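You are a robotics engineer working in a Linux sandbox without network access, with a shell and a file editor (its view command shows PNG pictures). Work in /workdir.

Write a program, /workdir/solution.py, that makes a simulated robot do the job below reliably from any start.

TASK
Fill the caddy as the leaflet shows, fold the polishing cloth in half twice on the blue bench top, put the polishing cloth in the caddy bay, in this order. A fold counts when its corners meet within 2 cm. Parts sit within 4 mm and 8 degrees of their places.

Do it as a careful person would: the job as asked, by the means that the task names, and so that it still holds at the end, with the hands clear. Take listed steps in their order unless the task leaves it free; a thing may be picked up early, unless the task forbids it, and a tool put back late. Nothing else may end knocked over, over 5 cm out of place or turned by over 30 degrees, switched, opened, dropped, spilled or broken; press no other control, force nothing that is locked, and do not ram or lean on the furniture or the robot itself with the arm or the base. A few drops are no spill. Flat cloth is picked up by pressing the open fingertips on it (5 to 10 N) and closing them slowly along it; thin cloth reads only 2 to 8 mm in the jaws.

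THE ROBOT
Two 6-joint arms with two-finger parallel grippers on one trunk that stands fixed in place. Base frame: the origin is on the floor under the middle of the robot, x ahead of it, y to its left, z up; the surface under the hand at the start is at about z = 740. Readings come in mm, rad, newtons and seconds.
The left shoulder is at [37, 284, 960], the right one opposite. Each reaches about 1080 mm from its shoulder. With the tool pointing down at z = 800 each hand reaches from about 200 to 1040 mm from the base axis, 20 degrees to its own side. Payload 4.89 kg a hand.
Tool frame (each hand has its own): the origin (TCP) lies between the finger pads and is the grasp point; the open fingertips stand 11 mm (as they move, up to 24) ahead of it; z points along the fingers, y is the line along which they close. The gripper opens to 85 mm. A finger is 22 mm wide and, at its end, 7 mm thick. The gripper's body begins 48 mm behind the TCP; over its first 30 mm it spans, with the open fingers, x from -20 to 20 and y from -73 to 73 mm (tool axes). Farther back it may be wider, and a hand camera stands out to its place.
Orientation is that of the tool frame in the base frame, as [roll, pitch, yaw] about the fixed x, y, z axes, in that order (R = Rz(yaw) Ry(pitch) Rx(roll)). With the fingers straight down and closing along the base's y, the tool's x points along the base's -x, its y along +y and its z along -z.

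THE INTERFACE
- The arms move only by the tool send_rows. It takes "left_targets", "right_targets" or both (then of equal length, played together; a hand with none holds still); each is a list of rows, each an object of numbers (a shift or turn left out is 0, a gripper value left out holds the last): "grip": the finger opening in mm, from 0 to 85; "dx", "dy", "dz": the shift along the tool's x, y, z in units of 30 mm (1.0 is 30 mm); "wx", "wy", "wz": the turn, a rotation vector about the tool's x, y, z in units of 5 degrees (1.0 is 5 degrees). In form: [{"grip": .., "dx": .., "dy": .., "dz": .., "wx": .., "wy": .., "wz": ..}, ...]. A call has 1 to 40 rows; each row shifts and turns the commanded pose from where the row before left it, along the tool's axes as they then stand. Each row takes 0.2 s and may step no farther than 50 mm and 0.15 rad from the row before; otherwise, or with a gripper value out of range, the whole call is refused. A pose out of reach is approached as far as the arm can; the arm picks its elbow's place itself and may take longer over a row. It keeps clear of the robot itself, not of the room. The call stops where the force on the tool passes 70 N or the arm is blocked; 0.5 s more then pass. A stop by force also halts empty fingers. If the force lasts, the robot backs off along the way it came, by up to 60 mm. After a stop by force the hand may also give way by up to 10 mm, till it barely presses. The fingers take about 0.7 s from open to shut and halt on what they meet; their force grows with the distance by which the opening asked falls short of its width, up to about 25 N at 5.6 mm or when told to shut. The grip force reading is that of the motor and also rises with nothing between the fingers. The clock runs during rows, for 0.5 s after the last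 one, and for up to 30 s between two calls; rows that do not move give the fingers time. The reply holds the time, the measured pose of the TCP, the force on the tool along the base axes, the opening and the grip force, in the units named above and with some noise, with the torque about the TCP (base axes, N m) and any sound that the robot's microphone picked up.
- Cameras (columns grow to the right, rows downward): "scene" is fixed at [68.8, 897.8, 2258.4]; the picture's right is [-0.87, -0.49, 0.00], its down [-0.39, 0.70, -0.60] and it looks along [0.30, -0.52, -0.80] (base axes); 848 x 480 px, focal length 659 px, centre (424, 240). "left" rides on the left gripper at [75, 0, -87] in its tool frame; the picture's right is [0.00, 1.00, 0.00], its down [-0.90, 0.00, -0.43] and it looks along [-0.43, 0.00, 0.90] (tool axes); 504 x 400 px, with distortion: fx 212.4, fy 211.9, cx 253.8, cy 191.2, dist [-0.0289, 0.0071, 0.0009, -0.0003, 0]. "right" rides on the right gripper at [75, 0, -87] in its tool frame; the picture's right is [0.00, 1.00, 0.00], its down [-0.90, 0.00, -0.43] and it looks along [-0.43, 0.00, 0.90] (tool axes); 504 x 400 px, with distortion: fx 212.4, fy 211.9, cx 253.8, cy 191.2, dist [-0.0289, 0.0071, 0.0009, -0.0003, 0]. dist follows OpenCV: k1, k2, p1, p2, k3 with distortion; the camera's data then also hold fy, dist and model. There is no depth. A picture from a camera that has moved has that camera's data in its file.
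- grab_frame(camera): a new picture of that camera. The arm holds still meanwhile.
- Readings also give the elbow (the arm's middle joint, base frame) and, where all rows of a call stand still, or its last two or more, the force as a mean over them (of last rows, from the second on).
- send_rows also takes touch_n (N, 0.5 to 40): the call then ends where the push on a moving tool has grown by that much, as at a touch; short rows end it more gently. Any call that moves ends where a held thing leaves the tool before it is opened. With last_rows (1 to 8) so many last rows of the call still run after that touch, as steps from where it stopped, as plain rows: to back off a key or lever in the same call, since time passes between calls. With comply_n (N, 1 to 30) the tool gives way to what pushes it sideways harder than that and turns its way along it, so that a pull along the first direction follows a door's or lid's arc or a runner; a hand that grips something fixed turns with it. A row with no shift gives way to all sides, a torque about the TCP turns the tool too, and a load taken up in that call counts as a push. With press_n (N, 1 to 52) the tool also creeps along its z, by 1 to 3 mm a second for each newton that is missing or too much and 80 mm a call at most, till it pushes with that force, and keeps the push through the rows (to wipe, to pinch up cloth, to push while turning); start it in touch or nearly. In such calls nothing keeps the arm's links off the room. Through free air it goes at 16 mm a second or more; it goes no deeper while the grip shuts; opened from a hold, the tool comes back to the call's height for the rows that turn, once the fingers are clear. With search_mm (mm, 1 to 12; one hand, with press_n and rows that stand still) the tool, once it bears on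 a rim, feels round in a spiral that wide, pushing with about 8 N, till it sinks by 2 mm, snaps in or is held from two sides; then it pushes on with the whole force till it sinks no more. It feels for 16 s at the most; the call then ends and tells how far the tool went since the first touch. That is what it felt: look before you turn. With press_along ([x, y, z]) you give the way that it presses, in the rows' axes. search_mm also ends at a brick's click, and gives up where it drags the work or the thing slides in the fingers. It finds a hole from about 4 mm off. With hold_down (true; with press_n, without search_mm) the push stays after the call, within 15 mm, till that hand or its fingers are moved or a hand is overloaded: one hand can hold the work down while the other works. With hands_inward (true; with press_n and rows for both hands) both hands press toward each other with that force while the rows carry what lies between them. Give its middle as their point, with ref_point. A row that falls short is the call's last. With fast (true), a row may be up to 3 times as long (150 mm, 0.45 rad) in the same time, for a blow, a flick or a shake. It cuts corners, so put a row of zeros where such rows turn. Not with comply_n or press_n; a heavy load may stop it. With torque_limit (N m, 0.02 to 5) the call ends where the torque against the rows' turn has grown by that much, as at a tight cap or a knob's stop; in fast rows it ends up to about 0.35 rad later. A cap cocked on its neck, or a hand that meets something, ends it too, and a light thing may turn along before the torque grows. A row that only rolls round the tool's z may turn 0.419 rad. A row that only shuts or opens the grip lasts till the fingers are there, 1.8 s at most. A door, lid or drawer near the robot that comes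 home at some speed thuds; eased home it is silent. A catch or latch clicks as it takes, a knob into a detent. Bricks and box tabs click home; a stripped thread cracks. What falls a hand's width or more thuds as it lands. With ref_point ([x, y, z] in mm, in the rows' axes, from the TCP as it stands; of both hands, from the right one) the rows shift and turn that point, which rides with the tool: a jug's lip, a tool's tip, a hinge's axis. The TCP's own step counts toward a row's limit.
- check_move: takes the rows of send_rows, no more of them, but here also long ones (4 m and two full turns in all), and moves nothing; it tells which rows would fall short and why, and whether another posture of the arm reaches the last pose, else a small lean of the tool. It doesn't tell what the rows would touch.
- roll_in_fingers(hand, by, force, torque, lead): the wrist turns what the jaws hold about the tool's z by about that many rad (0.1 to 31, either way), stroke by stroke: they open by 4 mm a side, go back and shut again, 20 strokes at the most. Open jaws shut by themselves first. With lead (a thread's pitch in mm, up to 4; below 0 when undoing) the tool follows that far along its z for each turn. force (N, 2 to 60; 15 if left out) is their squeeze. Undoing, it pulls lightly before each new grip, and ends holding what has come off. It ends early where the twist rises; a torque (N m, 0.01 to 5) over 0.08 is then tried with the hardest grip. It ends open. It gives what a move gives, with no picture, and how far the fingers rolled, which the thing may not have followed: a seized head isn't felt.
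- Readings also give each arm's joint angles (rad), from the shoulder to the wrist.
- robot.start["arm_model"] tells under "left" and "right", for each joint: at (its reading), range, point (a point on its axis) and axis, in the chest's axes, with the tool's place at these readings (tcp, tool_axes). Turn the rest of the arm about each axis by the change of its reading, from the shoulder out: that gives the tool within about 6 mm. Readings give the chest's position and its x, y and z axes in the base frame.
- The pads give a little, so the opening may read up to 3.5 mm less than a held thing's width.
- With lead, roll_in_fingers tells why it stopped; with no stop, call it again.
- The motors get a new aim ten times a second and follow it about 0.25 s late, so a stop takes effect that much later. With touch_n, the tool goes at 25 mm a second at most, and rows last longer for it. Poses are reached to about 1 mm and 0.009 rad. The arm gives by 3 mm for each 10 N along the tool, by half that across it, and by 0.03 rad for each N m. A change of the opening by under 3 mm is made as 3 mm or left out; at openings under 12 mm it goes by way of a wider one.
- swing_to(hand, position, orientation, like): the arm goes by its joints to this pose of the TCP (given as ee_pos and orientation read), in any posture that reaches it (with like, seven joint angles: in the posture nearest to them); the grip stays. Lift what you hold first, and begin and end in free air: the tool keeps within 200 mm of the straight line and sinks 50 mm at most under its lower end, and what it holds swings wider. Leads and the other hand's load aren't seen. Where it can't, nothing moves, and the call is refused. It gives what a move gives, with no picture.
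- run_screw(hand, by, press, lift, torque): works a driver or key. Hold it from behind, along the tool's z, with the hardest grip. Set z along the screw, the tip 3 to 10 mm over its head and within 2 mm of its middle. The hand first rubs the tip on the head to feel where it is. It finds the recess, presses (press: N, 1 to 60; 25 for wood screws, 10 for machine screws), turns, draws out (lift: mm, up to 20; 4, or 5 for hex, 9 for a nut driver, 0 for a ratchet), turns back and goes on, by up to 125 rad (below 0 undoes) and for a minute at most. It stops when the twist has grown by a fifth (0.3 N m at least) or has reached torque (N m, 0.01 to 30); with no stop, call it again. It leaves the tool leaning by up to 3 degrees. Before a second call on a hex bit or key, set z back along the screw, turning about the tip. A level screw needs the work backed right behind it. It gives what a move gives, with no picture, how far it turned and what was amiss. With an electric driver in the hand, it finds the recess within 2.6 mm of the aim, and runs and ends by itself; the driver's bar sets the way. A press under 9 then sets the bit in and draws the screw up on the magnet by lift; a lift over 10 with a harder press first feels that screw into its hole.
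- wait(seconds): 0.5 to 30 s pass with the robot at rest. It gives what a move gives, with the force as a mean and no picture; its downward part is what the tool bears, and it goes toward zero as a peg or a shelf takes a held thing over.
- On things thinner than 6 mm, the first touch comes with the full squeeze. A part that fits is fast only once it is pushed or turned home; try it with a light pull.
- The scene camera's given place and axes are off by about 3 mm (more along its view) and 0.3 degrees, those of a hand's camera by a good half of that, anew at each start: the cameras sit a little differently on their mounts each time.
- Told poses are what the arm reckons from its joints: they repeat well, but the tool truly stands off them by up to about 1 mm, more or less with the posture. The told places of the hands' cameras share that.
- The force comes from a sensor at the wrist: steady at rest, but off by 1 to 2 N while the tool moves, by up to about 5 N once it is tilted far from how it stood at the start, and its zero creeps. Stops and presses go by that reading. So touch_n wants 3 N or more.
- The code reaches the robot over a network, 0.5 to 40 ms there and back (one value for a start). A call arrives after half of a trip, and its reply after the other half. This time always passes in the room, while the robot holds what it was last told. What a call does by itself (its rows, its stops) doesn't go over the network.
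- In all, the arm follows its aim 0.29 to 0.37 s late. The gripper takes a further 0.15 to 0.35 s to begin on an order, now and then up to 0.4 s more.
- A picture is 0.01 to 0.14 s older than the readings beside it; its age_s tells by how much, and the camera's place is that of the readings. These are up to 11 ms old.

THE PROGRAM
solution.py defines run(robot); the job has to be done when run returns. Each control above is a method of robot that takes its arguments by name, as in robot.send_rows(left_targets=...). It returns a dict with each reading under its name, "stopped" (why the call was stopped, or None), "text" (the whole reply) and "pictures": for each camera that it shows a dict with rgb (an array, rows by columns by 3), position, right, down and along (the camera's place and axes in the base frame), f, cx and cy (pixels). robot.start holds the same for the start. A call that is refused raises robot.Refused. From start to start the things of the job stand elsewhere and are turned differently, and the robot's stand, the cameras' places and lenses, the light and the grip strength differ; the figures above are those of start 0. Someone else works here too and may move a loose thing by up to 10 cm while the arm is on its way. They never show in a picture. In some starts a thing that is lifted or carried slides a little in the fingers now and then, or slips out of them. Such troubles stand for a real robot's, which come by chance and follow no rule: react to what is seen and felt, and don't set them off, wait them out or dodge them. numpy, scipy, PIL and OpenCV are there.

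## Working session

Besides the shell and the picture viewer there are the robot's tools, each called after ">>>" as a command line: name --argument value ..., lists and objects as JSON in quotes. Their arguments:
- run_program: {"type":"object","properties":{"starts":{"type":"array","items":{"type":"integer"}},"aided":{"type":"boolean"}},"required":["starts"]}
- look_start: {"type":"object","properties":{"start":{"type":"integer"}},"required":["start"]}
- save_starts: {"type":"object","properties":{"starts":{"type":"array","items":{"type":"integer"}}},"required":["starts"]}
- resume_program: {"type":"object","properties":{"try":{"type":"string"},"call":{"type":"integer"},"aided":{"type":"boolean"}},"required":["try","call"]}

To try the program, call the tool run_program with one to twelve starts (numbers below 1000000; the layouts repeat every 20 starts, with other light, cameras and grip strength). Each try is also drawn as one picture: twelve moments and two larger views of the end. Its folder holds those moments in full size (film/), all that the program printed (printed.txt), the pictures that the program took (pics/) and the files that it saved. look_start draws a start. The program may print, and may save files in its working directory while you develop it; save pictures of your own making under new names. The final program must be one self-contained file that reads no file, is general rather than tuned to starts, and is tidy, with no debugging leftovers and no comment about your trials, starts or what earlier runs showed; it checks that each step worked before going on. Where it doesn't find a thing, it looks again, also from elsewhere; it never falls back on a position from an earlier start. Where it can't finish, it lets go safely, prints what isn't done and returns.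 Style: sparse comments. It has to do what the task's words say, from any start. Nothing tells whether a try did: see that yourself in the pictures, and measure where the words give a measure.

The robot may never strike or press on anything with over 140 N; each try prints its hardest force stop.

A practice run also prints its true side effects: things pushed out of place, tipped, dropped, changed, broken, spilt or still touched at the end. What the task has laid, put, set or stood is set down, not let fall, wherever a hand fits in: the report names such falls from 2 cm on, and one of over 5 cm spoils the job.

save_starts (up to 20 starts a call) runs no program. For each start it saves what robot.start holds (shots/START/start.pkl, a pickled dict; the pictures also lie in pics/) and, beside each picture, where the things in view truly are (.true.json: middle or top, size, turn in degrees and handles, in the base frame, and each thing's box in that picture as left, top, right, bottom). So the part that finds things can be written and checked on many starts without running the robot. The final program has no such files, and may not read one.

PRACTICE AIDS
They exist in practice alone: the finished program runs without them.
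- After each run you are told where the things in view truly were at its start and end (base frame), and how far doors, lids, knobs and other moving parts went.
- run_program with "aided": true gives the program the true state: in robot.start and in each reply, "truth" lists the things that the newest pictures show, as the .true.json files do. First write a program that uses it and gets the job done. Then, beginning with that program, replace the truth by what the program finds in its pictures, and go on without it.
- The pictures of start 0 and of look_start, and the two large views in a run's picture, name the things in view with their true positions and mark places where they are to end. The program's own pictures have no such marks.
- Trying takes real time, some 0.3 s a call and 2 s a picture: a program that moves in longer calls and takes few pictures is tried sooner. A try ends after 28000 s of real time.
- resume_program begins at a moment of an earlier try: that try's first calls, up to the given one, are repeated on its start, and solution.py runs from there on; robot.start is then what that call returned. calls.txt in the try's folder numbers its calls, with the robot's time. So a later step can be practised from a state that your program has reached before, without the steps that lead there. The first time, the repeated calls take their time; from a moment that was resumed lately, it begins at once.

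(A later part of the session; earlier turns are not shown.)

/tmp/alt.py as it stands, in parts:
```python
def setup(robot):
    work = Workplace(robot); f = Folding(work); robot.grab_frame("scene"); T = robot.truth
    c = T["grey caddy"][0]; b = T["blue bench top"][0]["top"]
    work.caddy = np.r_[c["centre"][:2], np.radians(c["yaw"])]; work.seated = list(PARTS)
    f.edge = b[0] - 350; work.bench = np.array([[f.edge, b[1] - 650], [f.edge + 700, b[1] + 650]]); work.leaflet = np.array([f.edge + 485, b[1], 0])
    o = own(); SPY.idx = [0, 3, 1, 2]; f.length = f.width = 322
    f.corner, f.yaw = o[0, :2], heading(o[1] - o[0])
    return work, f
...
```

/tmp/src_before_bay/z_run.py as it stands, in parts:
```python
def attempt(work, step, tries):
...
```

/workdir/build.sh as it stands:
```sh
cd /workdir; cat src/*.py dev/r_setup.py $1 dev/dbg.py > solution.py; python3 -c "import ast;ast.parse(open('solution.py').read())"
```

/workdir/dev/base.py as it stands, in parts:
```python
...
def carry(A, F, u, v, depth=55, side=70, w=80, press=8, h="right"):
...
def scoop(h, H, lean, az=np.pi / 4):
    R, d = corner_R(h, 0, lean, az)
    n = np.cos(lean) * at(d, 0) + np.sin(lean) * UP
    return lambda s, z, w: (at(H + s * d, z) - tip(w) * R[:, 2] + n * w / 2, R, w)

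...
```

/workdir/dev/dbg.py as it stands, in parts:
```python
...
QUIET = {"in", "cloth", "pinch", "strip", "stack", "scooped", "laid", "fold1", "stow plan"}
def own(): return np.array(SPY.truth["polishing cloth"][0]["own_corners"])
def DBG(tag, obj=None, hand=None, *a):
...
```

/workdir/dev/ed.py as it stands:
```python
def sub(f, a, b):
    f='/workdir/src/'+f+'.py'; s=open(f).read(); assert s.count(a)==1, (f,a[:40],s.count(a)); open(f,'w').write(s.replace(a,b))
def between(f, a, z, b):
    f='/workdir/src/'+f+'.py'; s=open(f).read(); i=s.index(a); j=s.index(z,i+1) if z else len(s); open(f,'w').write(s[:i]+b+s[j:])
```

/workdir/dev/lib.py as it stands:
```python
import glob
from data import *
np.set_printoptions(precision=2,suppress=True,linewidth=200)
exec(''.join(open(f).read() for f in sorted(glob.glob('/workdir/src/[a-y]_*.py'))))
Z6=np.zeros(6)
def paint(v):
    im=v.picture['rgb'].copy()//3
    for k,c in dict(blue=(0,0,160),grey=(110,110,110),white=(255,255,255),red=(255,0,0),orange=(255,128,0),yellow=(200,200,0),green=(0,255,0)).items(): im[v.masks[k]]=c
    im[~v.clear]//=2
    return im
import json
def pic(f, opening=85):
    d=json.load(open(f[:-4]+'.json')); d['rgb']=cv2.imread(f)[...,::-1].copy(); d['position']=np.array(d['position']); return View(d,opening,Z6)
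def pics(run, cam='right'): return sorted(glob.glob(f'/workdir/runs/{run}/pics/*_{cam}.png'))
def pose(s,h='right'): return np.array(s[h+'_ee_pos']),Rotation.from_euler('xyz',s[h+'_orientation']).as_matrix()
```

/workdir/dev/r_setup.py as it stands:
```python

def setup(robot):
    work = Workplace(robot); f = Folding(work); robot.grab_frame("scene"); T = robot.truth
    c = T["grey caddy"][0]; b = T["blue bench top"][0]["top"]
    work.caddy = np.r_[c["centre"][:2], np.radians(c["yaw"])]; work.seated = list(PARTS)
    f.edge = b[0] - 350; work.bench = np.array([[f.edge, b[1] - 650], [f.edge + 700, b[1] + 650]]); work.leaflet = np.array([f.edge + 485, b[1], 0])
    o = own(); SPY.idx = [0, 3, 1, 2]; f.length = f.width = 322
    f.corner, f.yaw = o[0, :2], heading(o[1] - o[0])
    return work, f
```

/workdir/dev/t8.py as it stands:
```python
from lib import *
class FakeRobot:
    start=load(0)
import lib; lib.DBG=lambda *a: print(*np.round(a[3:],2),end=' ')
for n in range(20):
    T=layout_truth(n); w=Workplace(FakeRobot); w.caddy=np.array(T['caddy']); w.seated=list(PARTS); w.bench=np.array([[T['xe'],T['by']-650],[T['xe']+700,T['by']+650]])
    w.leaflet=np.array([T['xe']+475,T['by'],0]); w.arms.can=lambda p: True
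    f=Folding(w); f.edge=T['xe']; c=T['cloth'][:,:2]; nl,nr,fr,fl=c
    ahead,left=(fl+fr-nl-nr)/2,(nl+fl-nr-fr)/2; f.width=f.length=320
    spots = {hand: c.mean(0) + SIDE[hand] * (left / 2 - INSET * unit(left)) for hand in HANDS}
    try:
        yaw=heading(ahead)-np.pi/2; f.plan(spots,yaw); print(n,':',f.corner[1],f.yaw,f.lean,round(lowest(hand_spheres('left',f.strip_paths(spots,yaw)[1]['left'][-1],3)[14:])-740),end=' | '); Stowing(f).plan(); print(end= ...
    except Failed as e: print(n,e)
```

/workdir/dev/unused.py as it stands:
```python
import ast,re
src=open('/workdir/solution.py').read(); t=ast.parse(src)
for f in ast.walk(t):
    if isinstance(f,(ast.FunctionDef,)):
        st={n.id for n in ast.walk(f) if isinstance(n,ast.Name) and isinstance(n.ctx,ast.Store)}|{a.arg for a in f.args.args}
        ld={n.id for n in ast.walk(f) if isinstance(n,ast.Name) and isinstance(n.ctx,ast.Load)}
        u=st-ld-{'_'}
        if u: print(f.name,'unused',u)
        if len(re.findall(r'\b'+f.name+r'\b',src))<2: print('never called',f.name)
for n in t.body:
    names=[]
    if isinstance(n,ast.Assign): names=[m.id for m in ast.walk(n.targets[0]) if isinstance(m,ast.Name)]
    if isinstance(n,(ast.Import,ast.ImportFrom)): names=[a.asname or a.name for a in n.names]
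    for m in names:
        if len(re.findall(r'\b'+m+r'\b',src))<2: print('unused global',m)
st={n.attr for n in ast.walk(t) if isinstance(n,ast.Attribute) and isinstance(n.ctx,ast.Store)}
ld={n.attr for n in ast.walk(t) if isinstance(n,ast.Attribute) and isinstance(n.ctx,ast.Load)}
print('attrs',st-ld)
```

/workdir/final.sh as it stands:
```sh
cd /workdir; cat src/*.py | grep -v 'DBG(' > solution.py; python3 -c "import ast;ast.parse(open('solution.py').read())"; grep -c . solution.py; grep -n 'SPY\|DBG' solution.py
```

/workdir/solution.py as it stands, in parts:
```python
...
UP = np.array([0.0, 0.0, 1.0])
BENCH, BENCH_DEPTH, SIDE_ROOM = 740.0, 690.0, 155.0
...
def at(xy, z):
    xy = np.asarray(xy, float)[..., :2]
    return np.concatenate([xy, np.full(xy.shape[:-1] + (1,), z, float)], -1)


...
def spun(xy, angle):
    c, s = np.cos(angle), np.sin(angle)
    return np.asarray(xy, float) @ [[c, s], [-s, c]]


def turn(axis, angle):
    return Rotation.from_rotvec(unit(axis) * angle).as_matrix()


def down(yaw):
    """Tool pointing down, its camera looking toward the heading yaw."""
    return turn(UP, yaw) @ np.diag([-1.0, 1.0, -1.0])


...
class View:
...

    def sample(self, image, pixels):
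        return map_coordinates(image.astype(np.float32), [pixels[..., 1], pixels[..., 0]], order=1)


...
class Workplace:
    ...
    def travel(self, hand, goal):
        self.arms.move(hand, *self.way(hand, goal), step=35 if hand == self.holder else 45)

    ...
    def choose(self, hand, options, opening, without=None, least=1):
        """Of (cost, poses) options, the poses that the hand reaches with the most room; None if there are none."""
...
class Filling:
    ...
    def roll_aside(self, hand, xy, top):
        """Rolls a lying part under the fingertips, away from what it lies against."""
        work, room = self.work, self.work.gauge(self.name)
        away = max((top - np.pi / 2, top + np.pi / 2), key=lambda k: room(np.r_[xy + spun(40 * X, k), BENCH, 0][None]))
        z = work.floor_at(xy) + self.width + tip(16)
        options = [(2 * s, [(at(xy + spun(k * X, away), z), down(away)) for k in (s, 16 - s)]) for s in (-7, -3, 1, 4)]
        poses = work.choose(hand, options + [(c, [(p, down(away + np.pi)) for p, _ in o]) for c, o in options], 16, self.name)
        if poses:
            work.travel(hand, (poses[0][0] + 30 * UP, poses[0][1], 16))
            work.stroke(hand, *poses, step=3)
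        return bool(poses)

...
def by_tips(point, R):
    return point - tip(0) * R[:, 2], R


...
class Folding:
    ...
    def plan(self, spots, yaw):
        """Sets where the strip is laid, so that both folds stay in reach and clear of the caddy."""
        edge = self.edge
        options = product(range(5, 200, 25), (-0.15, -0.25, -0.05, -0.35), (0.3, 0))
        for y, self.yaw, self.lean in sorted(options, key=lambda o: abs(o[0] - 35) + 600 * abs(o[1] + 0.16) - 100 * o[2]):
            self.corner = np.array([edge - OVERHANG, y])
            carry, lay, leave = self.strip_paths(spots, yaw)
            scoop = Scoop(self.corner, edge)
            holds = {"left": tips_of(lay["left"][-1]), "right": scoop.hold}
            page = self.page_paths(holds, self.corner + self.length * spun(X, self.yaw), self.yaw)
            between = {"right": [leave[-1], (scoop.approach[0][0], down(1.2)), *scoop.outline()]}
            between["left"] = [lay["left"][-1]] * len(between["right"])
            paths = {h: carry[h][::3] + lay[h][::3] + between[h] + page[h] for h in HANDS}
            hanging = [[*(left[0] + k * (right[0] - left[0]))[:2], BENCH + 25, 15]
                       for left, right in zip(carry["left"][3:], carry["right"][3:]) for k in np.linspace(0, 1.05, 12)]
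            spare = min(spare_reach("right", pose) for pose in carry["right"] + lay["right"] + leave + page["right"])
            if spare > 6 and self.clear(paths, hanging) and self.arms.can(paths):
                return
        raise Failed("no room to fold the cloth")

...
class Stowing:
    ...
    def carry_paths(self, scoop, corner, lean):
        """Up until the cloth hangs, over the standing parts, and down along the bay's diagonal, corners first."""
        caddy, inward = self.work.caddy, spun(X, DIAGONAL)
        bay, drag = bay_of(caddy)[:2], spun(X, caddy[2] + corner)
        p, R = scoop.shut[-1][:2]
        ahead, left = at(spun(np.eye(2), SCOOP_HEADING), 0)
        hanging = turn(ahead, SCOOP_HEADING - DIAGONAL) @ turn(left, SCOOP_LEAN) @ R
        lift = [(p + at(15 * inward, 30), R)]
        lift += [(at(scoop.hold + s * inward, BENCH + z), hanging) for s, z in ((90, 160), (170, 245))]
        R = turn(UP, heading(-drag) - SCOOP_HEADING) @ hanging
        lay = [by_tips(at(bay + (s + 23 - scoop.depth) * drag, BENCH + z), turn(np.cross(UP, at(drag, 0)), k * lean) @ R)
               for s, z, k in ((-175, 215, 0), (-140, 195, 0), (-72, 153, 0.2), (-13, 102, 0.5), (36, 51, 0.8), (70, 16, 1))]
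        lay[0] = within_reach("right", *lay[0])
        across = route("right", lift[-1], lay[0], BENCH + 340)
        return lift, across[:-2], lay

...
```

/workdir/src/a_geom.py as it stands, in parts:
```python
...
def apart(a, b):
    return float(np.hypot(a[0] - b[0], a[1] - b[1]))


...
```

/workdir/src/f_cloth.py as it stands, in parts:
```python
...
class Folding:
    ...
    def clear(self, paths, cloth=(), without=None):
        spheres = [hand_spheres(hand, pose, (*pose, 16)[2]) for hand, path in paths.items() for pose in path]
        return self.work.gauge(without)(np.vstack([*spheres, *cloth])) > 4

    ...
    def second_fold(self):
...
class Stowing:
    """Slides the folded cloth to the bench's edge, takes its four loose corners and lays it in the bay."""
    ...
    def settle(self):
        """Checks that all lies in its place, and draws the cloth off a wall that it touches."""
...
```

>>> run_program --starts '[137,139,135,127,122]' --aided true

```text
start 137: the program ran to its end; ended at 158 s after 80 calls; force stops 0; side effects: none; picture: runs/060_start137/film.png
truly, at the start (base frame, mm): grey caddy middle [449.0, -342.0, 755.0], turned -79.0 degrees; polish bottle middle [678.0, -411.0, 789.0], turned -29.0 degrees; felt dauber middle [630.0, 234.0, 772.0], turned 22.0 degrees; felt dauber middle [702.0, 299.0, 772.0], turned -156.0 degrees; hole gauge middle [697.0, -191.0, 771.0], turned -159.0 degrees; polishing cloth middle [525.0, -1.0, 741.0], its own corners [[403.0, 188.0, 741.0], [338.0, -123.0, 741.0], [646.0, -185.0, 741.0], [712.0, 121.0, 742.0]], 99% lying open; blue bench top top [620.0, -50.0, 740.0], turned 90.0 degrees; caddy bay top [417.0, -348.0, 744.0], turned 101.0 degrees; leaflet middle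 [844.0, -66.0, 873.0], turned -93.0 degrees
truly, at the end (base frame, mm): grey caddy middle [450.0, -341.0, 755.0], turned -79.0 degrees; polish bottle middle [535.0, -245.0, 793.0], turned 12.0 degrees; felt dauber middle [546.0, -301.0, 776.0], turned 3.0 degrees; felt dauber middle [556.0, -354.0, 776.0], turned 125.0 degrees; hole gauge middle [566.0, -402.0, 775.0], turned -163.0 degrees; polishing cloth middle [525.0, -1.0, 741.0], its own corners [[403.0, 188.0, 741.0], [338.0, -123.0, 741.0], [646.0, -185.0, 741.0], [712.0, 121.0, 742.0]], 99% lying open; blue bench top top [620.0, -50.0, 740.0], turned 90.0 degrees; caddy bay top [419.0, -348.0, 744.0], turned 101.0 degrees
caddy err [1.5 0.6] 0.26
moved [ 0.2 -0.1]
[36] ease 0 24.80 0.10 [-1.6  0.3  8.1] [0,1,22] t0; moved [0.7 0.3]
[62] ease 0 23.70 0.00 [ 0.2 -0.4 -0.1] [1,0,23] t0; moved [-0.1  0.6]
[76] ease 0 26.00 -0.10 [-0.7  0.2  5. ] [1,0,24] t0; moved [0.5 0.2]

start 139: the program ran to its end; ended at 203 s after 94 calls; force stops 0; side effects: none; picture: runs/060_start139/film.png
truly, at the start (base frame, mm): grey caddy middle [564.0, -167.0, 755.0], turned -99.0 degrees; polish bottle middle [844.0, -149.0, 789.0], turned -124.0 degrees; felt dauber middle [785.0, 316.0, 772.0], turned -121.0 degrees; felt dauber middle [568.0, 418.0, 772.0], turned 7.0 degrees; hole gauge middle [760.0, -97.0, 771.0], turned -125.0 degrees; polishing cloth middle [566.0, 143.0, 741.0], its own corners [[446.0, 333.0, 741.0], [379.0, 22.0, 741.0], [686.0, -42.0, 741.0], [754.0, 263.0, 742.0]], 99% lying open; blue bench top top [720.0, 100.0, 740.0], turned 90.0 degrees; caddy bay top [532.0, -162.0, 744.0], turned 81.0 degrees
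truly, at the end (base frame, mm): grey caddy middle [566.0, -169.0, 755.0], turned -99.0 degrees; polish bottle middle [679.0, -108.0, 793.0], turned -133.0 degrees; felt dauber middle [669.0, -166.0, 776.0], turned -41.0 degrees; felt dauber middle [661.0, -217.0, 776.0], turned 89.0 degrees; hole gauge middle [653.0, -267.0, 775.0], turned -44.0 degrees; polishing cloth middle [566.0, 143.0, 741.0], its own corners [[446.0, 333.0, 741.0], [379.0, 22.0, 741.0], [686.0, -42.0, 741.0], [754.0, 263.0, 742.0]], 99% lying open; blue bench top top [720.0, 100.0, 740.0], turned 90.0 degrees; caddy bay top [534.0, -163.0, 744.0], turned 81.0 degrees
caddy err [ 2.1 -0.4] 0.19
moved [0.7 0.2]
[48] ease 0 24.70 -0.10 [-0.4  0.2  2. ] [2,0,23] t0; moved [ 0.4 -0.7]
[74] ease 0 26.10 25.90 [-0.9  1.1  7.1] [2,0,23] t1; [75] ease 1 26.10 0.41 [-0.1  0.5  0.9] [2,0,23] t2; moved [ 1.2 -0.8]
[89] ease 0 26.20 26.10 [-2.   0.3  9.1] [2,0,23] t0; [90] ease 1 26.20 0.10 [-0.2  0.2  1. ] [2,0,22] t1; moved [ 0.1 -0.6]

start 135: the program ran to its end; ended at 154 s after 77 calls; force stops 0; side effects: none; picture: runs/060_start135/film.png
truly, at the start (base frame, mm): grey caddy middle [553.0, -351.0, 755.0], turned -168.0 degrees; polish bottle middle [747.0, -467.0, 789.0], turned 37.0 degrees; felt dauber middle [650.0, 376.0, 772.0], turned 98.0 degrees; felt dauber middle [632.0, 256.0, 772.0], turned -25.0 degrees; hole gauge middle [739.0, -238.0, 771.0], turned -180.0 degrees; polishing cloth middle [652.0, 11.0, 741.0], its own corners [[532.0, 201.0, 741.0], [464.0, -109.0, 741.0], [772.0, -174.0, 741.0], [840.0, 131.0, 742.0]], 100% lying open; blue bench top top [720.0, -50.0, 740.0], turned 90.0 degrees; caddy bay top [546.0, -320.0, 744.0], turned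 12.0 degrees
truly, at the end (base frame, mm): grey caddy middle [553.0, -352.0, 755.0], turned -168.0 degrees; polish bottle middle [651.0, -434.0, 793.0], turned 4.0 degrees; felt dauber middle [595.0, -445.0, 776.0], turned 112.0 degrees; felt dauber middle [542.0, -458.0, 776.0], turned 25.0 degrees; hole gauge middle [494.0, -468.0, 775.0], turned 178.0 degrees; polishing cloth middle [652.0, 11.0, 741.0], its own corners [[532.0, 201.0, 741.0], [464.0, -109.0, 741.0], [772.0, -174.0, 741.0], [840.0, 131.0, 742.0]], 100% lying open; blue bench top top [720.0, -50.0, 740.0], turned 90.0 degrees; caddy bay top [546.0, -320.0, 744.0], turned 12.0 degrees
caddy err [ 0.7 -0.9] 0.55
moved [0.1 0. ]
moved [ 0.2 -0.1]
moved [-0.3  0.1]
moved [0.2 0.1]

start 127: the program ran to its end; ended at 191 s after 92 calls; force stops 0; side effects: none; picture: runs/060_start127/film.png
truly, at the start (base frame, mm): grey caddy middle [599.0, -231.0, 755.0], turned -62.0 degrees; polish bottle middle [901.0, -98.0, 789.0], turned 137.0 degrees; felt dauber middle [763.0, 364.0, 772.0], turned -79.0 degrees; felt dauber middle [840.0, 361.0, 772.0], turned -126.0 degrees; hole gauge middle [797.0, -82.0, 771.0], turned -82.0 degrees; polishing cloth middle [644.0, 174.0, 741.0], its own corners [[528.0, 367.0, 741.0], [454.0, 58.0, 741.0], [759.0, -14.0, 741.0], [835.0, 290.0, 742.0]], 99% lying open; blue bench top top [770.0, 100.0, 740.0], turned 90.0 degrees; caddy bay top [570.0, -247.0, 744.0], turned 118.0 degrees; leaflet middle [987.0, 161.0, 873.0], turned -93.0 degrees
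truly, at the end (base frame, mm): grey caddy middle [599.0, -231.0, 755.0], turned -62.0 degrees; polish bottle middle [653.0, -116.0, 793.0], turned 150.0 degrees; felt dauber middle [680.0, -168.0, 776.0], turned -141.0 degrees; felt dauber middle [704.0, -216.0, 776.0], turned 172.0 degrees; hole gauge middle [727.0, -258.0, 775.0], turned -85.0 degrees; polishing cloth middle [644.0, 174.0, 741.0], its own corners [[528.0, 367.0, 741.0], [454.0, 58.0, 741.0], [759.0, -14.0, 741.0], [835.0, 290.0, 742.0]], 99% lying open; blue bench top top [770.0, 100.0, 740.0], turned 90.0 degrees; caddy bay top [570.0, -247.0, 744.0], turned 118.0 degrees
caddy err [ 1.  -1.7] -0.56
moved [0.1 0. ]
moved [-0.2 -0.1]
moved [ 0. -0.]
moved [-0.1 -0.2]

start 122: the program ran to its end; ended at 198 s after 90 calls; force stops 0; side effects: none; picture: runs/060_start122/film.png
truly, at the start (base frame, mm): grey caddy middle [754.0, -399.0, 755.0], turned 88.0 degrees; polish bottle middle [827.0, -137.0, 789.0], turned 21.0 degrees; felt dauber middle [794.0, 311.0, 772.0], turned 8.0 degrees; felt dauber middle [867.0, 311.0, 772.0], turned 19.0 degrees; hole gauge middle [715.0, -220.0, 771.0], turned -31.0 degrees; polishing cloth middle [750.0, 79.0, 741.0], its own corners [[620.0, 263.0, 741.0], [569.0, -51.0, 741.0], [879.0, -100.0, 741.0], [932.0, 209.0, 742.0]], 99% lying open; blue bench top top [820.0, 50.0, 740.0], turned 90.0 degrees; caddy bay top [786.0, -401.0, 744.0], turned -92.0 degrees
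truly, at the end (base frame, mm): grey caddy middle [754.0, -399.0, 755.0], turned 88.0 degrees; polish bottle middle [651.0, -474.0, 793.0], turned 49.0 degrees; felt dauber middle [653.0, -417.0, 776.0], turned 98.0 degrees; felt dauber middle [655.0, -363.0, 776.0], turned 100.0 degrees; hole gauge middle [657.0, -313.0, 775.0], turned -34.0 degrees; polishing cloth middle [750.0, 79.0, 741.0], its own corners [[620.0, 263.0, 741.0], [569.0, -51.0, 741.0], [879.0, -100.0, 741.0], [932.0, 209.0, 742.0]], 99% lying open; blue bench top top [820.0, 50.0, 740.0], turned 90.0 degrees; caddy bay top [786.0, -401.0, 744.0], turned -92.0 degrees
caddy err [ 0.5 -1.3] -0.31
moved [0.4 0.1]
[48] ease 0 24.40 -0.10 [-0.8 -0.4  5.1] [1,0,23] t0; moved [0.1 0.1]
moved [ 0.  -0.3]
moved [-0.   0.1]
```

```bash
cd /workdir && sh final.sh >/dev/null; awk 'length>120' solution.py
```

```text
        poses = work.choose(hand, options + [(c, [(p, down(away + np.pi)) for p, _ in o]) for c, o in options], 16, self.name)
            lay[hand] = [by_tips(at(carry[hand][-1][0][:2] + s * b, BENCH + z), turn(at(-a, 0), k * lean) @ down(self.yaw))
        for y, self.yaw, self.lean in sorted(options, key=lambda o: abs(o[0] - 35) + 600 * abs(o[1] + 0.16) - 100 * o[2]):
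        ahead, left = (far_left + far_right - near_left - near_right) / 2, (near_left + far_left - near_right - far_right) / 2
        lay = [by_tips(at(bay + (s + 23 - scoop.depth) * drag, BENCH + z), turn(np.cross(UP, at(drag, 0)), k * lean) @ R)
               for s, z, k in ((-175, 215, 0), (-140, 195, 0), (-72, 153, 0.2), (-13, 102, 0.5), (36, 51, 0.8), (70, 16, 1))]
        for corner, lean in ((np.pi / 4, 0.38), (np.pi / 4, 0.2), (np.pi / 4, 0), (3 * np.pi / 4, 0.2), (np.pi / 4, -0.3)):
```

```bash
cd /workdir && python3 - <<'E'
exec(open('dev/ed.py').read())
between('e_parts','        options = [(2 * s, [(at(xy + spun(k * X, away), z)','        if poses:\n            work.travel(hand, (poses[0][0] + 30','''        options = [(2 * s, [(at(xy + spun(k * X, away), z), down(yaw)) for k in (s, 16 - s)])
                   for yaw in (away, away + np.pi) for s in (-7, -3, 1, 4)]
        poses = work.choose(hand, options, 16, self.name)
''')
sub('f_cloth','''            lay[hand] = [by_tips(at(carry[hand][-1][0][:2] + s * b, BENCH + z),''','''            start = carry[hand][-1][0][:2]
            lay[hand] = [by_tips(at(start + s * b, BENCH + z),''')
sub('f_cloth','''        options = product(range(5, 200, 25), (-0.15, -0.25, -0.05, -0.35), (0.3, 0))
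        for y, self.yaw, self.lean in sorted(options, key=lambda o: abs(o[0] - 35) + 600 * abs(o[1] + 0.16) - 100 * o[2]):
''','''        options = sorted(product(range(5, 200, 25), (-0.15, -0.25, -0.05, -0.35), (0.3, 0)),
                         key=lambda o: abs(o[0] - 35) + 600 * abs(o[1] + 0.16) - 100 * o[2])
        for y, self.yaw, self.lean in options:
''')
sub('f_cloth','''        ahead, left = (far_left + far_right - near_left - near_right) / 2, (near_left + far_left - near_right - far_right) / 2
''','''        ahead = (far_left + far_right - near_left - near_right) / 2
        left = (near_left + far_left - near_right - far_right) / 2
''')
between('f_cloth','        lay = [by_tips(at(bay + (s + 23','        lay[0] = within_reach','''        origin, axis = bay + (23 - scoop.depth) * drag, np.cross(UP, at(drag, 0))
        lay = [by_tips(at(origin + s * drag, BENCH + z), turn(axis, k * lean) @ R)
               for s, z, k in ((-175, 215, 0), (-140, 195, 0), (-72, 153, 0.2), (-13, 102, 0.5), (36, 51, 0.8),
                               (70, 16, 1))]
''')
sub('f_cloth','''        for corner, lean in ((np.pi / 4, 0.38), (np.pi / 4, 0.2), (np.pi / 4, 0), (3 * np.pi / 4, 0.2), (np.pi / 4, -0.3)):
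''','''        for corner, lean in zip(np.radians([45, 45, 45, 135, 45]), (0.38, 0.2, 0, 0.2, -0.3)):
''')
sub('b_see','''    def sample(self, image, pixels):''','''    @staticmethod
    def sample(image, pixels):''')
E
sh final.sh; awk 'length>120' solution.py; python3 dev/unused.py; cd dev && python3 t8.py | tr ';' '\n' | awk '{print $8,$9}' | sort | uniq -c; cd ..; cp solution.py sol_v3.py
```

```text
1087
attrs set()
      1  
     20 0.79 0.38
```

>>> run_program --starts '[141,143,144,145,148,150,151,154,156,158]'

```text
start 141: the program ran to its end; ended at 360 s after 139 calls; force stops 0; side effects: none; picture: runs/061_start141/film.png
truly, at the start (base frame, mm): grey caddy middle [595.0, -241.0, 755.0], turned 90.0 degrees; polish bottle middle [866.0, -218.0, 789.0], turned -121.0 degrees; felt dauber middle [648.0, 289.0, 772.0], turned 149.0 degrees; felt dauber middle [473.0, 337.0, 772.0], turned -162.0 degrees; hole gauge middle [878.0, -306.0, 771.0], turned -102.0 degrees; polishing cloth middle [689.0, 65.0, 741.0], its own corners [[569.0, 255.0, 741.0], [502.0, -55.0, 741.0], [809.0, -120.0, 741.0], [877.0, 186.0, 742.0]], 99% lying open; blue bench top top [770.0, 0.0, 740.0], turned 90.0 degrees; caddy bay top [628.0, -242.0, 744.0], turned -90.0 degrees
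truly, at the end (base frame, mm): grey caddy middle [595.0, -241.0, 755.0], turned 90.0 degrees; polish bottle middle [495.0, -319.0, 793.0], turned -105.0 degrees; felt dauber middle [495.0, -261.0, 776.0], turned -121.0 degrees; felt dauber middle [496.0, -207.0, 776.0], turned 153.0 degrees; hole gauge middle [496.0, -158.0, 775.0], turned -102.0 degrees; polishing cloth middle [626.0, -240.0, 748.0], its own corners [[548.0, -168.0, 748.0], [555.0, -164.0, 747.0], [557.0, -164.0, 745.0], [552.0, -169.0, 752.0]], 27% lying open; blue bench top top [770.0, 0.0, 740.0], turned 90.0 degrees; caddy bay top [628.0, -242.0, 744.0], turned -90.0 degrees

start 143: the program ran to its end; ended at 376 s after 151 calls; force stops 0; side effects: none; picture: runs/061_start143/film.png
truly, at the start (base frame, mm): grey caddy middle [636.0, -294.0, 755.0], turned 22.0 degrees; polish bottle middle [883.0, -221.0, 789.0], turned -125.0 degrees; felt dauber middle [652.0, 457.0, 772.0], turned 155.0 degrees; felt dauber middle [817.0, 297.0, 772.0], turned -178.0 degrees; hole gauge middle [827.0, -65.0, 771.0], turned -159.0 degrees; polishing cloth middle [628.0, 109.0, 741.0], its own corners [[510.0, 301.0, 741.0], [439.0, -10.0, 741.0], [746.0, -78.0, 741.0], [817.0, 227.0, 742.0]], 99% lying open; blue bench top top [770.0, 50.0, 740.0], turned 90.0 degrees; caddy bay top [649.0, -324.0, 744.0], turned -158.0 degrees; leaflet middle [1009.0, 50.0, 873.0], turned -90.0 degrees
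truly, at the end (base frame, mm): grey caddy middle [636.0, -294.0, 755.0], turned 22.0 degrees; polish bottle middle [526.0, -230.0, 793.0], turned 166.0 degrees; felt dauber middle [580.0, -209.0, 776.0], turned 178.0 degrees; felt dauber middle [630.0, -189.0, 776.0], turned -149.0 degrees; hole gauge middle [677.0, -170.0, 775.0], turned -104.0 degrees; polishing cloth middle [643.0, -317.0, 747.0], its own corners [[682.0, -220.0, 748.0], [684.0, -222.0, 747.0], [683.0, -222.0, 745.0], [681.0, -225.0, 750.0]], 26% lying open; blue bench top top [770.0, 50.0, 740.0], turned 90.0 degrees

start 144: the program ran to its end; ended at 371 s after 154 calls; force stops 0; side effects: none; picture: runs/061_start144/film.png
truly, at the start (base frame, mm): grey caddy middle [506.0, -253.0, 755.0], turned -87.0 degrees; polish bottle middle [737.0, -53.0, 789.0], turned -177.0 degrees; felt dauber middle [551.0, 349.0, 772.0], turned 117.0 degrees; felt dauber middle [709.0, 519.0, 772.0], turned -135.0 degrees; hole gauge middle [646.0, -95.0, 771.0], turned -159.0 degrees; polishing cloth middle [606.0, 152.0, 741.0], its own corners [[489.0, 344.0, 741.0], [417.0, 34.0, 741.0], [723.0, -34.0, 741.0], [793.0, 269.0, 750.0]], 99% lying open; blue bench top top [670.0, 100.0, 740.0], turned 90.0 degrees; caddy bay top [474.0, -255.0, 744.0], turned 93.0 degrees; leaflet middle [886.0, 207.0, 873.0], turned -91.0 degrees
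truly, at the end (base frame, mm): grey caddy middle [503.0, -253.0, 755.0], turned -87.0 degrees; polish bottle middle [599.0, -170.0, 793.0], turned -159.0 degrees; felt dauber middle [602.0, -229.0, 776.0], turned 30.0 degrees; felt dauber middle [605.0, -282.0, 776.0], turned 138.0 degrees; hole gauge middle [608.0, -330.0, 775.0], turned -156.0 degrees; polishing cloth middle [481.0, -251.0, 747.0], its own corners [[561.0, -318.0, 747.0], [556.0, -321.0, 746.0], [557.0, -319.0, 745.0], [556.0, -317.0, 753.0]], 26% lying open; blue bench top top [670.0, 100.0, 740.0], turned 90.0 degrees; caddy bay top [471.0, -255.0, 744.0], turned 93.0 degrees

start 145: the program ran to its end; ended at 336 s after 139 calls; force stops 0; side effects: none; picture: runs/061_start145/film.png
truly, at the start (base frame, mm): grey caddy middle [507.0, -255.0, 755.0], turned -118.0 degrees; polish bottle middle [736.0, -309.0, 789.0], turned -70.0 degrees; felt dauber middle [390.0, 270.0, 772.0], turned 126.0 degrees; felt dauber middle [551.0, 357.0, 772.0], turned 50.0 degrees; hole gauge middle [710.0, -169.0, 771.0], turned 57.0 degrees; polishing cloth middle [575.0, 99.0, 741.0], its own corners [[454.0, 288.0, 741.0], [388.0, -23.0, 741.0], [696.0, -85.0, 741.0], [762.0, 220.0, 742.0]], 99% lying open; blue bench top top [670.0, 50.0, 740.0], turned 90.0 degrees; caddy bay top [478.0, -240.0, 744.0], turned 62.0 degrees
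truly, at the end (base frame, mm): grey caddy middle [507.0, -255.0, 755.0], turned -118.0 degrees; polish bottle middle [632.0, -234.0, 793.0], turned -83.0 degrees; felt dauber middle [604.0, -284.0, 776.0], turned 128.0 degrees; felt dauber middle [580.0, -332.0, 776.0], turned 103.0 degrees; hole gauge middle [556.0, -376.0, 775.0], turned 52.0 degrees; polishing cloth middle [485.0, -244.0, 747.0], its own corners [[524.0, -341.0, 748.0], [524.0, -342.0, 747.0], [524.0, -339.0, 745.0], [520.0, -338.0, 750.0]], 26% lying open; blue bench top top [670.0, 50.0, 740.0], turned 90.0 degrees; caddy bay top [478.0, -240.0, 744.0], turned 62.0 degrees

start 148: the program ran to its end; ended at 361 s after 149 calls; force stops 0; side effects: none; picture: runs/061_start148/film.png
truly, at the start (base frame, mm): grey caddy middle [576.0, -442.0, 755.0], turned -69.0 degrees; polish bottle middle [716.0, -252.0, 789.0], turned 86.0 degrees; felt dauber middle [700.0, 315.0, 772.0], turned -60.0 degrees; felt dauber middle [559.0, 281.0, 772.0], turned 124.0 degrees; hole gauge middle [565.0, -236.0, 771.0], turned -13.0 degrees; polishing cloth middle [545.0, 56.0, 741.0], its own corners [[452.0, 261.0, 741.0], [343.0, -38.0, 741.0], [638.0, -144.0, 741.0], [748.0, 149.0, 742.0]], 99% lying open; blue bench top top [670.0, 0.0, 740.0], turned 90.0 degrees; caddy bay top [545.0, -454.0, 744.0], turned 111.0 degrees; leaflet middle [898.0, 59.0, 873.0], turned -88.0 degrees
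truly, at the end (base frame, mm): grey caddy middle [576.0, -442.0, 755.0], turned -70.0 degrees; polish bottle middle [644.0, -335.0, 793.0], turned 137.0 degrees; felt dauber middle [664.0, -387.0, 776.0], turned -128.0 degrees; felt dauber middle [682.0, -438.0, 776.0], turned 129.0 degrees; hole gauge middle [698.0, -485.0, 775.0], turned -3.0 degrees; polishing cloth middle [548.0, -456.0, 748.0], its own corners [[650.0, -488.0, 748.0], [639.0, -500.0, 746.0], [636.0, -504.0, 745.0], [648.0, -490.0, 750.0]], 27% lying open; blue bench top top [670.0, 0.0, 740.0], turned 90.0 degrees; caddy bay top [546.0, -454.0, 744.0], turned 110.0 degrees

start 150: the program ran to its end; ended at 359 s after 155 calls; force stops 0; side effects: none; picture: runs/061_start150/film.png
truly, at the start (base frame, mm): grey caddy middle [582.0, -380.0, 755.0], turned -29.0 degrees; polish bottle middle [780.0, -424.0, 789.0], turned -14.0 degrees; felt dauber middle [636.0, 333.0, 772.0], turned 163.0 degrees; felt dauber middle [789.0, 242.0, 772.0], turned -28.0 degrees; hole gauge middle [770.0, -254.0, 771.0], turned -159.0 degrees; polishing cloth middle [587.0, 38.0, 741.0], its own corners [[486.0, 239.0, 741.0], [388.0, -63.0, 741.0], [688.0, -158.0, 741.0], [786.0, 139.0, 742.0]], 99% lying open; blue bench top top [720.0, -50.0, 740.0], turned 90.0 degrees; caddy bay top [566.0, -408.0, 744.0], turned 151.0 degrees
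truly, at the end (base frame, mm): grey caddy middle [583.0, -382.0, 755.0], turned -29.0 degrees; polish bottle middle [563.0, -257.0, 793.0], turned -106.0 degrees; felt dauber middle [613.0, -285.0, 776.0], turned 135.0 degrees; felt dauber middle [661.0, -311.0, 776.0], turned -58.0 degrees; hole gauge middle [705.0, -333.0, 775.0], turned -156.0 degrees; polishing cloth middle [573.0, -406.0, 748.0], its own corners [[675.0, -372.0, 748.0], [671.0, -382.0, 746.0], [671.0, -385.0, 745.0], [669.0, -371.0, 751.0]], 27% lying open; blue bench top top [720.0, -50.0, 740.0], turned 90.0 degrees; caddy bay top [567.0, -410.0, 744.0], turned 151.0 degrees

start 151: the program ran to its end; ended at 356 s after 153 calls; force stops 0; side effects: none; picture: runs/061_start151/film.png
truly, at the start (base frame, mm): grey caddy middle [559.0, -468.0, 755.0], turned -4.0 degrees; polish bottle middle [749.0, -187.0, 789.0], turned -119.0 degrees; felt dauber middle [636.0, 328.0, 772.0], turned 141.0 degrees; felt dauber middle [672.0, 272.0, 772.0], turned 18.0 degrees; hole gauge middle [571.0, -276.0, 771.0], turned -41.0 degrees; polishing cloth middle [574.0, 20.0, 741.0], its own corners [[467.0, 218.0, 741.0], [379.0, -88.0, 741.0], [681.0, -173.0, 741.0], [770.0, 127.0, 742.0]], 99% lying open; blue bench top top [670.0, -50.0, 740.0], turned 90.0 degrees; caddy bay top [557.0, -500.0, 744.0], turned 176.0 degrees; leaflet middle [909.0, -50.0, 873.0], turned -90.0 degrees
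truly, at the end (base frame, mm): grey caddy middle [559.0, -468.0, 755.0], turned -4.0 degrees; polish bottle middle [488.0, -364.0, 793.0], turned 178.0 degrees; felt dauber middle [545.0, -367.0, 776.0], turned 135.0 degrees; felt dauber middle [599.0, -371.0, 776.0], turned 14.0 degrees; hole gauge middle [649.0, -374.0, 775.0], turned -78.0 degrees; polishing cloth middle [557.0, -492.0, 748.0], its own corners [[630.0, -416.0, 748.0], [632.0, -422.0, 747.0], [633.0, -424.0, 745.0], [628.0, -418.0, 750.0]], 26% lying open; blue bench top top [670.0, -50.0, 740.0], turned 90.0 degrees; caddy bay top [557.0, -500.0, 744.0], turned 176.0 degrees

start 154: the program ran to its end; ended at 376 s after 153 calls; force stops 0; side effects: none; picture: runs/061_start154/film.png
truly, at the start (base frame, mm): grey caddy middle [552.0, -279.0, 755.0], turned 4.0 degrees; polish bottle middle [737.0, -206.0, 789.0], turned 61.0 degrees; felt dauber middle [769.0, 299.0, 772.0], turned 84.0 degrees; felt dauber middle [635.0, 317.0, 772.0], turned 51.0 degrees; hole gauge middle [706.0, -339.0, 771.0], turned 4.0 degrees; polishing cloth middle [575.0, 49.0, 741.0], its own corners [[453.0, 238.0, 741.0], [388.0, -73.0, 741.0], [696.0, -135.0, 741.0], [762.0, 171.0, 742.0]], 99% lying open; blue bench top top [670.0, 0.0, 740.0], turned 90.0 degrees; caddy bay top [555.0, -312.0, 744.0], turned -176.0 degrees
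truly, at the end (base frame, mm): grey caddy middle [552.0, -281.0, 755.0], turned 4.0 degrees; polish bottle middle [469.0, -187.0, 793.0], turned -8.0 degrees; felt dauber middle [525.0, -183.0, 776.0], turned 83.0 degrees; felt dauber middle [579.0, -179.0, 776.0], turned 56.0 degrees; hole gauge middle [628.0, -175.0, 775.0], turned 9.0 degrees; polishing cloth middle [548.0, -313.0, 748.0], its own corners [[621.0, -232.0, 748.0], [619.0, -245.0, 747.0], [619.0, -245.0, 745.0], [618.0, -236.0, 751.0]], 26% lying open; blue bench top top [670.0, 0.0, 740.0], turned 90.0 degrees; caddy bay top [555.0, -313.0, 744.0], turned -176.0 degrees

start 156: the program ran to its end; ended at 368 s after 152 calls; force stops 0; side effects: none; picture: runs/061_start156/film.png
truly, at the start (base frame, mm): grey caddy middle [561.0, -356.0, 755.0], turned -3.0 degrees; polish bottle middle [503.0, -107.0, 789.0], turned -19.0 degrees; felt dauber middle [612.0, 391.0, 772.0], turned 128.0 degrees; felt dauber middle [504.0, 393.0, 772.0], turned 145.0 degrees; hole gauge middle [758.0, -285.0, 771.0], turned -74.0 degrees; polishing cloth middle [571.0, 113.0, 741.0], its own corners [[443.0, 298.0, 741.0], [389.0, -15.0, 741.0], [698.0, -67.0, 741.0], [754.0, 241.0, 742.0]], 99% lying open; blue bench top top [670.0, 50.0, 740.0], turned 90.0 degrees; caddy bay top [559.0, -388.0, 744.0], turned 177.0 degrees; leaflet middle [900.0, 87.0, 873.0], turned -91.0 degrees
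truly, at the end (base frame, mm): grey caddy middle [561.0, -356.0, 755.0], turned -3.0 degrees; polish bottle middle [488.0, -251.0, 793.0], turned -97.0 degrees; felt dauber middle [546.0, -254.0, 776.0], turned 125.0 degrees; felt dauber middle [599.0, -256.0, 776.0], turned 143.0 degrees; hole gauge middle [649.0, -260.0, 775.0], turned -77.0 degrees; polishing cloth middle [559.0, -382.0, 747.0], its own corners [[633.0, -308.0, 748.0], [635.0, -314.0, 747.0], [634.0, -313.0, 745.0], [630.0, -313.0, 753.0]], 26% lying open; blue bench top top [670.0, 50.0, 740.0], turned 90.0 degrees; caddy bay top [559.0, -388.0, 744.0], turned 177.0 degrees

start 158: the program ran to its end; ended at 371 s after 152 calls; force stops 0; side effects: none; picture: runs/061_start158/film.png
truly, at the start (base frame, mm): grey caddy middle [505.0, -315.0, 755.0], turned -84.0 degrees; polish bottle middle [834.0, -279.0, 789.0], turned -164.0 degrees; felt dauber middle [590.0, 315.0, 772.0], turned 87.0 degrees; felt dauber middle [669.0, 411.0, 772.0], turned 136.0 degrees; hole gauge middle [723.0, -240.0, 771.0], turned 107.0 degrees; polishing cloth middle [564.0, 31.0, 741.0], its own corners [[447.0, 223.0, 741.0], [374.0, -86.0, 741.0], [681.0, -156.0, 741.0], [754.0, 148.0, 742.0]], 99% lying open; blue bench top top [670.0, 0.0, 740.0], turned 90.0 degrees; caddy bay top [473.0, -318.0, 744.0], turned 96.0 degrees; leaflet middle [889.0, 101.0, 873.0], turned -87.0 degrees
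truly, at the end (base frame, mm): grey caddy middle [505.0, -315.0, 755.0], turned -84.0 degrees; polish bottle middle [597.0, -227.0, 793.0], turned -128.0 degrees; felt dauber middle [603.0, -285.0, 776.0], turned 3.0 degrees; polishing cloth middle [482.0, -318.0, 748.0], its own corners [[566.0, -382.0, 748.0], [562.0, -381.0, 746.0], [559.0, -384.0, 745.0], [562.0, -379.0, 750.0]], 26% lying open; blue bench top top [670.0, 0.0, 740.0], turned 90.0 degrees; caddy bay top [473.0, -318.0, 744.0], turned 96.0 degrees
```

```bash
cd /workdir; python3 - <<'E'
from PIL import Image
a=Image.open('runs/061_start158/film.png').crop((0,600,1280,1000)); b=Image.open('runs/061_start148/film.png').crop((0,600,1280,1000))
s=Image.new('RGB',(1280,800)); s.paste(a,(0,0)); s.paste(b,(0,400)); s.save('v/s.png')
E
sed -n 84,149p runs/061_start148/calls.txt | awk '{printf "%s:%s:%s ", $1,$2,substr($4,1,4)}'; ls runs/061_start148/pics | grep png | tr '\n' ' '; cat dev/r_show.py; cat dev/r_stow.py; cat dev/pics.py
```

```text
84:177.2:send 85:177.2:grab 86:182.9:send 87:183.0:chec 88:188.2:send 89:188.3:grab 90:188.3:grab 91:189.2:send 92:190.6:send 93:192.2:send 94:193.6:send 95:203.3:send 96:205.0:send 97:206.7:send 98:207.8:send 99:215.4:send 100:220.3:send 101:221.6:send 102:224.8:send 103:228.7:send 104:228.7:grab 105:237.5:send 106:238.4:send 107:241.2:send 108:246.3:send 109:251.3:send 110:255.0:send 111:258.0:send 112:260.8:send 113:267.1:send 114:269.8:send 115:269.8:grab 116:273.8:send 117:273.8:grab 118:273.8:chec 119:278.5:send 120:283.0:send 121:283.0:grab 122:284.1:send 123:287.4:send 124:292.5:send 125:293.6:send 126:297.2:send 127:302.3:send 128:302.4:grab 129:308.9:send 130:311.8:send 131:316.8:send 132:321.7:send 133:330.4:send 134:331.2:send 135:331.3:grab 136:333.3:send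 137:339.9:send 138:341.2:send 139:343.7:send 140:346.8:send 141:346.8:grab 142:349.1:send 143:350.0:send 144:352.9:send 145:353.9:send 146:355.0:send 147:357.3:send 148:357.3:grab 149:360.6:send 000_left.png 000_right.png 000_scene.png 002_left.png 003_right.png 006_left.png 007_right.png 011_right.png 013_right.png 016_right.png 018_right.png 020_right.png 026_right.png 034_right.png 038_left.png 040_left.png 053_right.png 056_right.png 061_right.png 068_right.png 070_right.png 073_right.png 078_right.png 084_right.png 086_right.png 088_right.png 093_right.png 099_right.png 102_right.png 106_left.png 108_left.png 113_left.png 114_right.png 131_right.png 145_right.png 147_right.png 152_left.png 160_right.png 168_right.png 175_right.png 182_right.png def run(robot):
    s = robot.start; print({k: np.round(s["right_" + k], 2).tolist() for k in ("ee_pos", "orientation", "joint angles")}, s["time"])
    print([l for l in s["text"].split("\n") if not l.startswith(("left_", "right_", "chest"))])
def run(robot):
    work, f = setup(robot); rng = np.random.default_rng(int(robot.start["time"]))
    def jolt(lo=30, hi=100): return spun(X * rng.uniform(lo, hi), rng.uniform(0, 7))
    T = robot.truth["polishing cloth"][0]; f.loose = own()[:, :2].mean(0); f.yaw = heading(f.loose - T["centre"][:2]) + np.pi / 4
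    f.corner = f.loose - 322 * spun(X, f.yaw); k = jolt(80); f.loose = f.loose + k
    old = Scoop.run
    def srun(s, work):
        j = jolt(80); print(ints(k), ints(j)); r = old(s, work); work.caddy = work.caddy + [*j, rng.uniform(-.2, .2)]; return r
    Scoop.run = srun
    s = Stowing(f)
    attempt(work, s.run, 3) and attempt(work, lambda again: s.settle(), 1)
    work.park("right")
import sys, glob, cv2, numpy as np
cols, width = int(sys.argv[1]), int(sys.argv[2]); ims=[]
run=sys.argv[3]
for n in sys.argv[4:]:
    for f in sorted(glob.glob(f'/workdir/runs/{run}/pics/{n}*.png')):
        im=cv2.imread(f); im=cv2.resize(im,(width,int(width*im.shape[0]/im.shape[1])),interpolation=cv2.INTER_AREA)
        cv2.putText(im,f.split('/')[-3][4:]+' '+f.split('/')[-1][:5],(3,14),0,0.45,(0,255,255),1); ims.append(im)
while len(ims)%cols: ims.append(np.zeros_like(ims[0]))
cv2.imwrite('/workdir/v/s.png',np.vstack([np.hstack(ims[i:i+cols]) for i in range(0,len(ims),cols)]))
```

View /workdir/v/s.png

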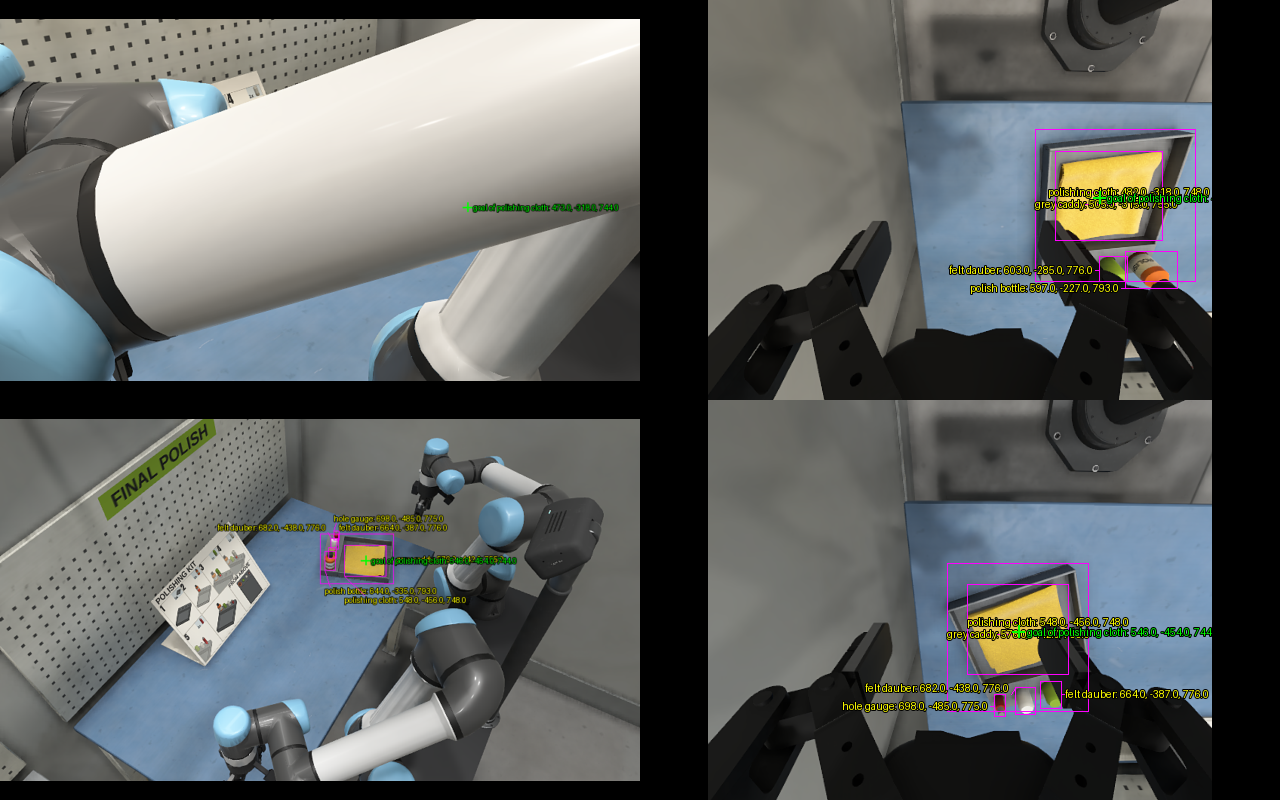

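```bash
cd /workdir && ls runs/061_start158/pics | grep png | tail -2; for s in 150 154; do grep -n "check_move" runs/061_start$s/calls.txt | tr '\n' ' '; sed -n 100,118p runs/061_start$s/calls.txt | awk '{printf "%s:%s:%s ", $1,$2,substr($4,1,4)}'; echo; done; cat dev/r_scoop2.py | head -20; cat dev/r_lay.py | head -20
cat > dev/r_fold2.py <<'E'

def run(robot):
    QUIET.clear()
    work, f = setup(robot); f.length = f.width = 323
    DBG("fold1", f, None, f.corner, f.yaw); o = own(); print("len", apart(o[0], o[1]), apart(o[3], o[2]))
    f.second_fold()
    s = Stowing(f)
    attempt(work, s.run, 3) and attempt(work, lambda again: s.settle(), 1)
E
sh build.sh dev/r_fold2.py
python3 dev/pics.py 3 420 061_start148 131 145 160 175 182; python3 - <<'E'
import cv2,glob,numpy as np
a=cv2.imread('/workdir/v/s.png'); f=sorted(glob.glob('/workdir/runs/061_start158/pics/*.png'))[-1]; b=cv2.resize(cv2.imread(f),(420,a.shape[0]//2)); a[a.shape[0]//2:,840:]=b; cv2.imwrite('/workdir/v/s.png',a)
E
```

```text
180_right.png
186_right.png
102:102 205.4 s check_move 132:132 287.2 s check_move 100:199.7:grab 101:205.4:send 102:205.4:chec 103:210.7:send 104:210.8:grab 105:210.8:grab 106:211.6:send 107:213.1:send 108:214.6:send 109:215.9:send 110:220.3:send 111:221.9:send 112:222.9:send 113:230.5:send 114:235.3:send 115:236.5:send 116:239.7:send 117:243.4:send 118:243.5:grab 
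99:99 209.7 s check_move 130:130 301.1 s check_move 100:215.1:send 101:215.1:grab 102:215.2:grab 103:216.2:send 104:217.8:send 105:219.3:send 106:220.8:send 107:226.1:send 108:232.2:send 109:234.0:send 110:235.1:send 111:242.8:send 112:247.8:send 113:249.1:send 114:252.4:send 115:256.4:send 116:256.4:grab 117:265.2:send 118:266.1:send 
def run(robot):
    work, f = setup(robot); f.second_fold(False)
BASE = ((0, 142), (60, 122), (130, 67), (175, 7))
P2 = ((-20, 142), (40, 122), (110, 67), (150, 16), (175, 10))
VARIANTS = {"7/0": dict(lean=(.7, 0), path=P2), "7/5": dict(lean=(.7, .5), path=P2), "7/25": dict(lean=(.7, .25), path=P2), "9/7": dict(lean=(.85, .7), path=P2),
 "high": dict(lean=(.7, 0), path=P2[:3] + ((150, 30), (175, 22)))}
def run(robot):
    work, f = setup(robot); arms = work.arms
    a, b = spun(X, -0.15), spun(Y, -0.15); R = down(-0.15)
    top = {h: arms.pose(h) for h in HANDS}
    def show(tag):
        arms.look("left"); o = own()[[0, 3, 1, 2]]; L = arms.pose("left"); L = L[0] + 24 * L[1][:, 2]
        print(tag, ints(spun(o[:, :2] - L[:2], 0.15)[:, 1]), ints(o[:, 2] - 740), "F", round(float(arms.state["left_force"][:2] @ a), 1), end=" ")
    for name, v in VARIANTS.items():
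        off = {h: (v.get("inside", 0) + (h == "right") * v.get("gap", 0)) * a for h in HANDS}
        path = v.get("path", BASE); path = [(path[0][0], 160), *path]
        lay = {h: [by_tips(at(top[h][0][:2] + off[h] + s * b, BENCH + z), turn(at(-a, 0), v['lean'][h == 'right'] * np.interp(z, [30, 142], [1, 0])) @ R) for s, z in path] for h in HANDS}
        arms.go({h: lay[h][:1] for h in HANDS}, step=10); show(name)
        arms.go(lay, step=15); show("->")
        if "inside" in v: arms.go({h: [(lay[h][-1][0] - at(off[h], 0), R)] for h in HANDS}, step=10); show("->")
        arms.go({h: [(lay[h][-1][0] + at(-70 * b, 130), R), top[h]] for h in HANDS}, step=15); print()
```

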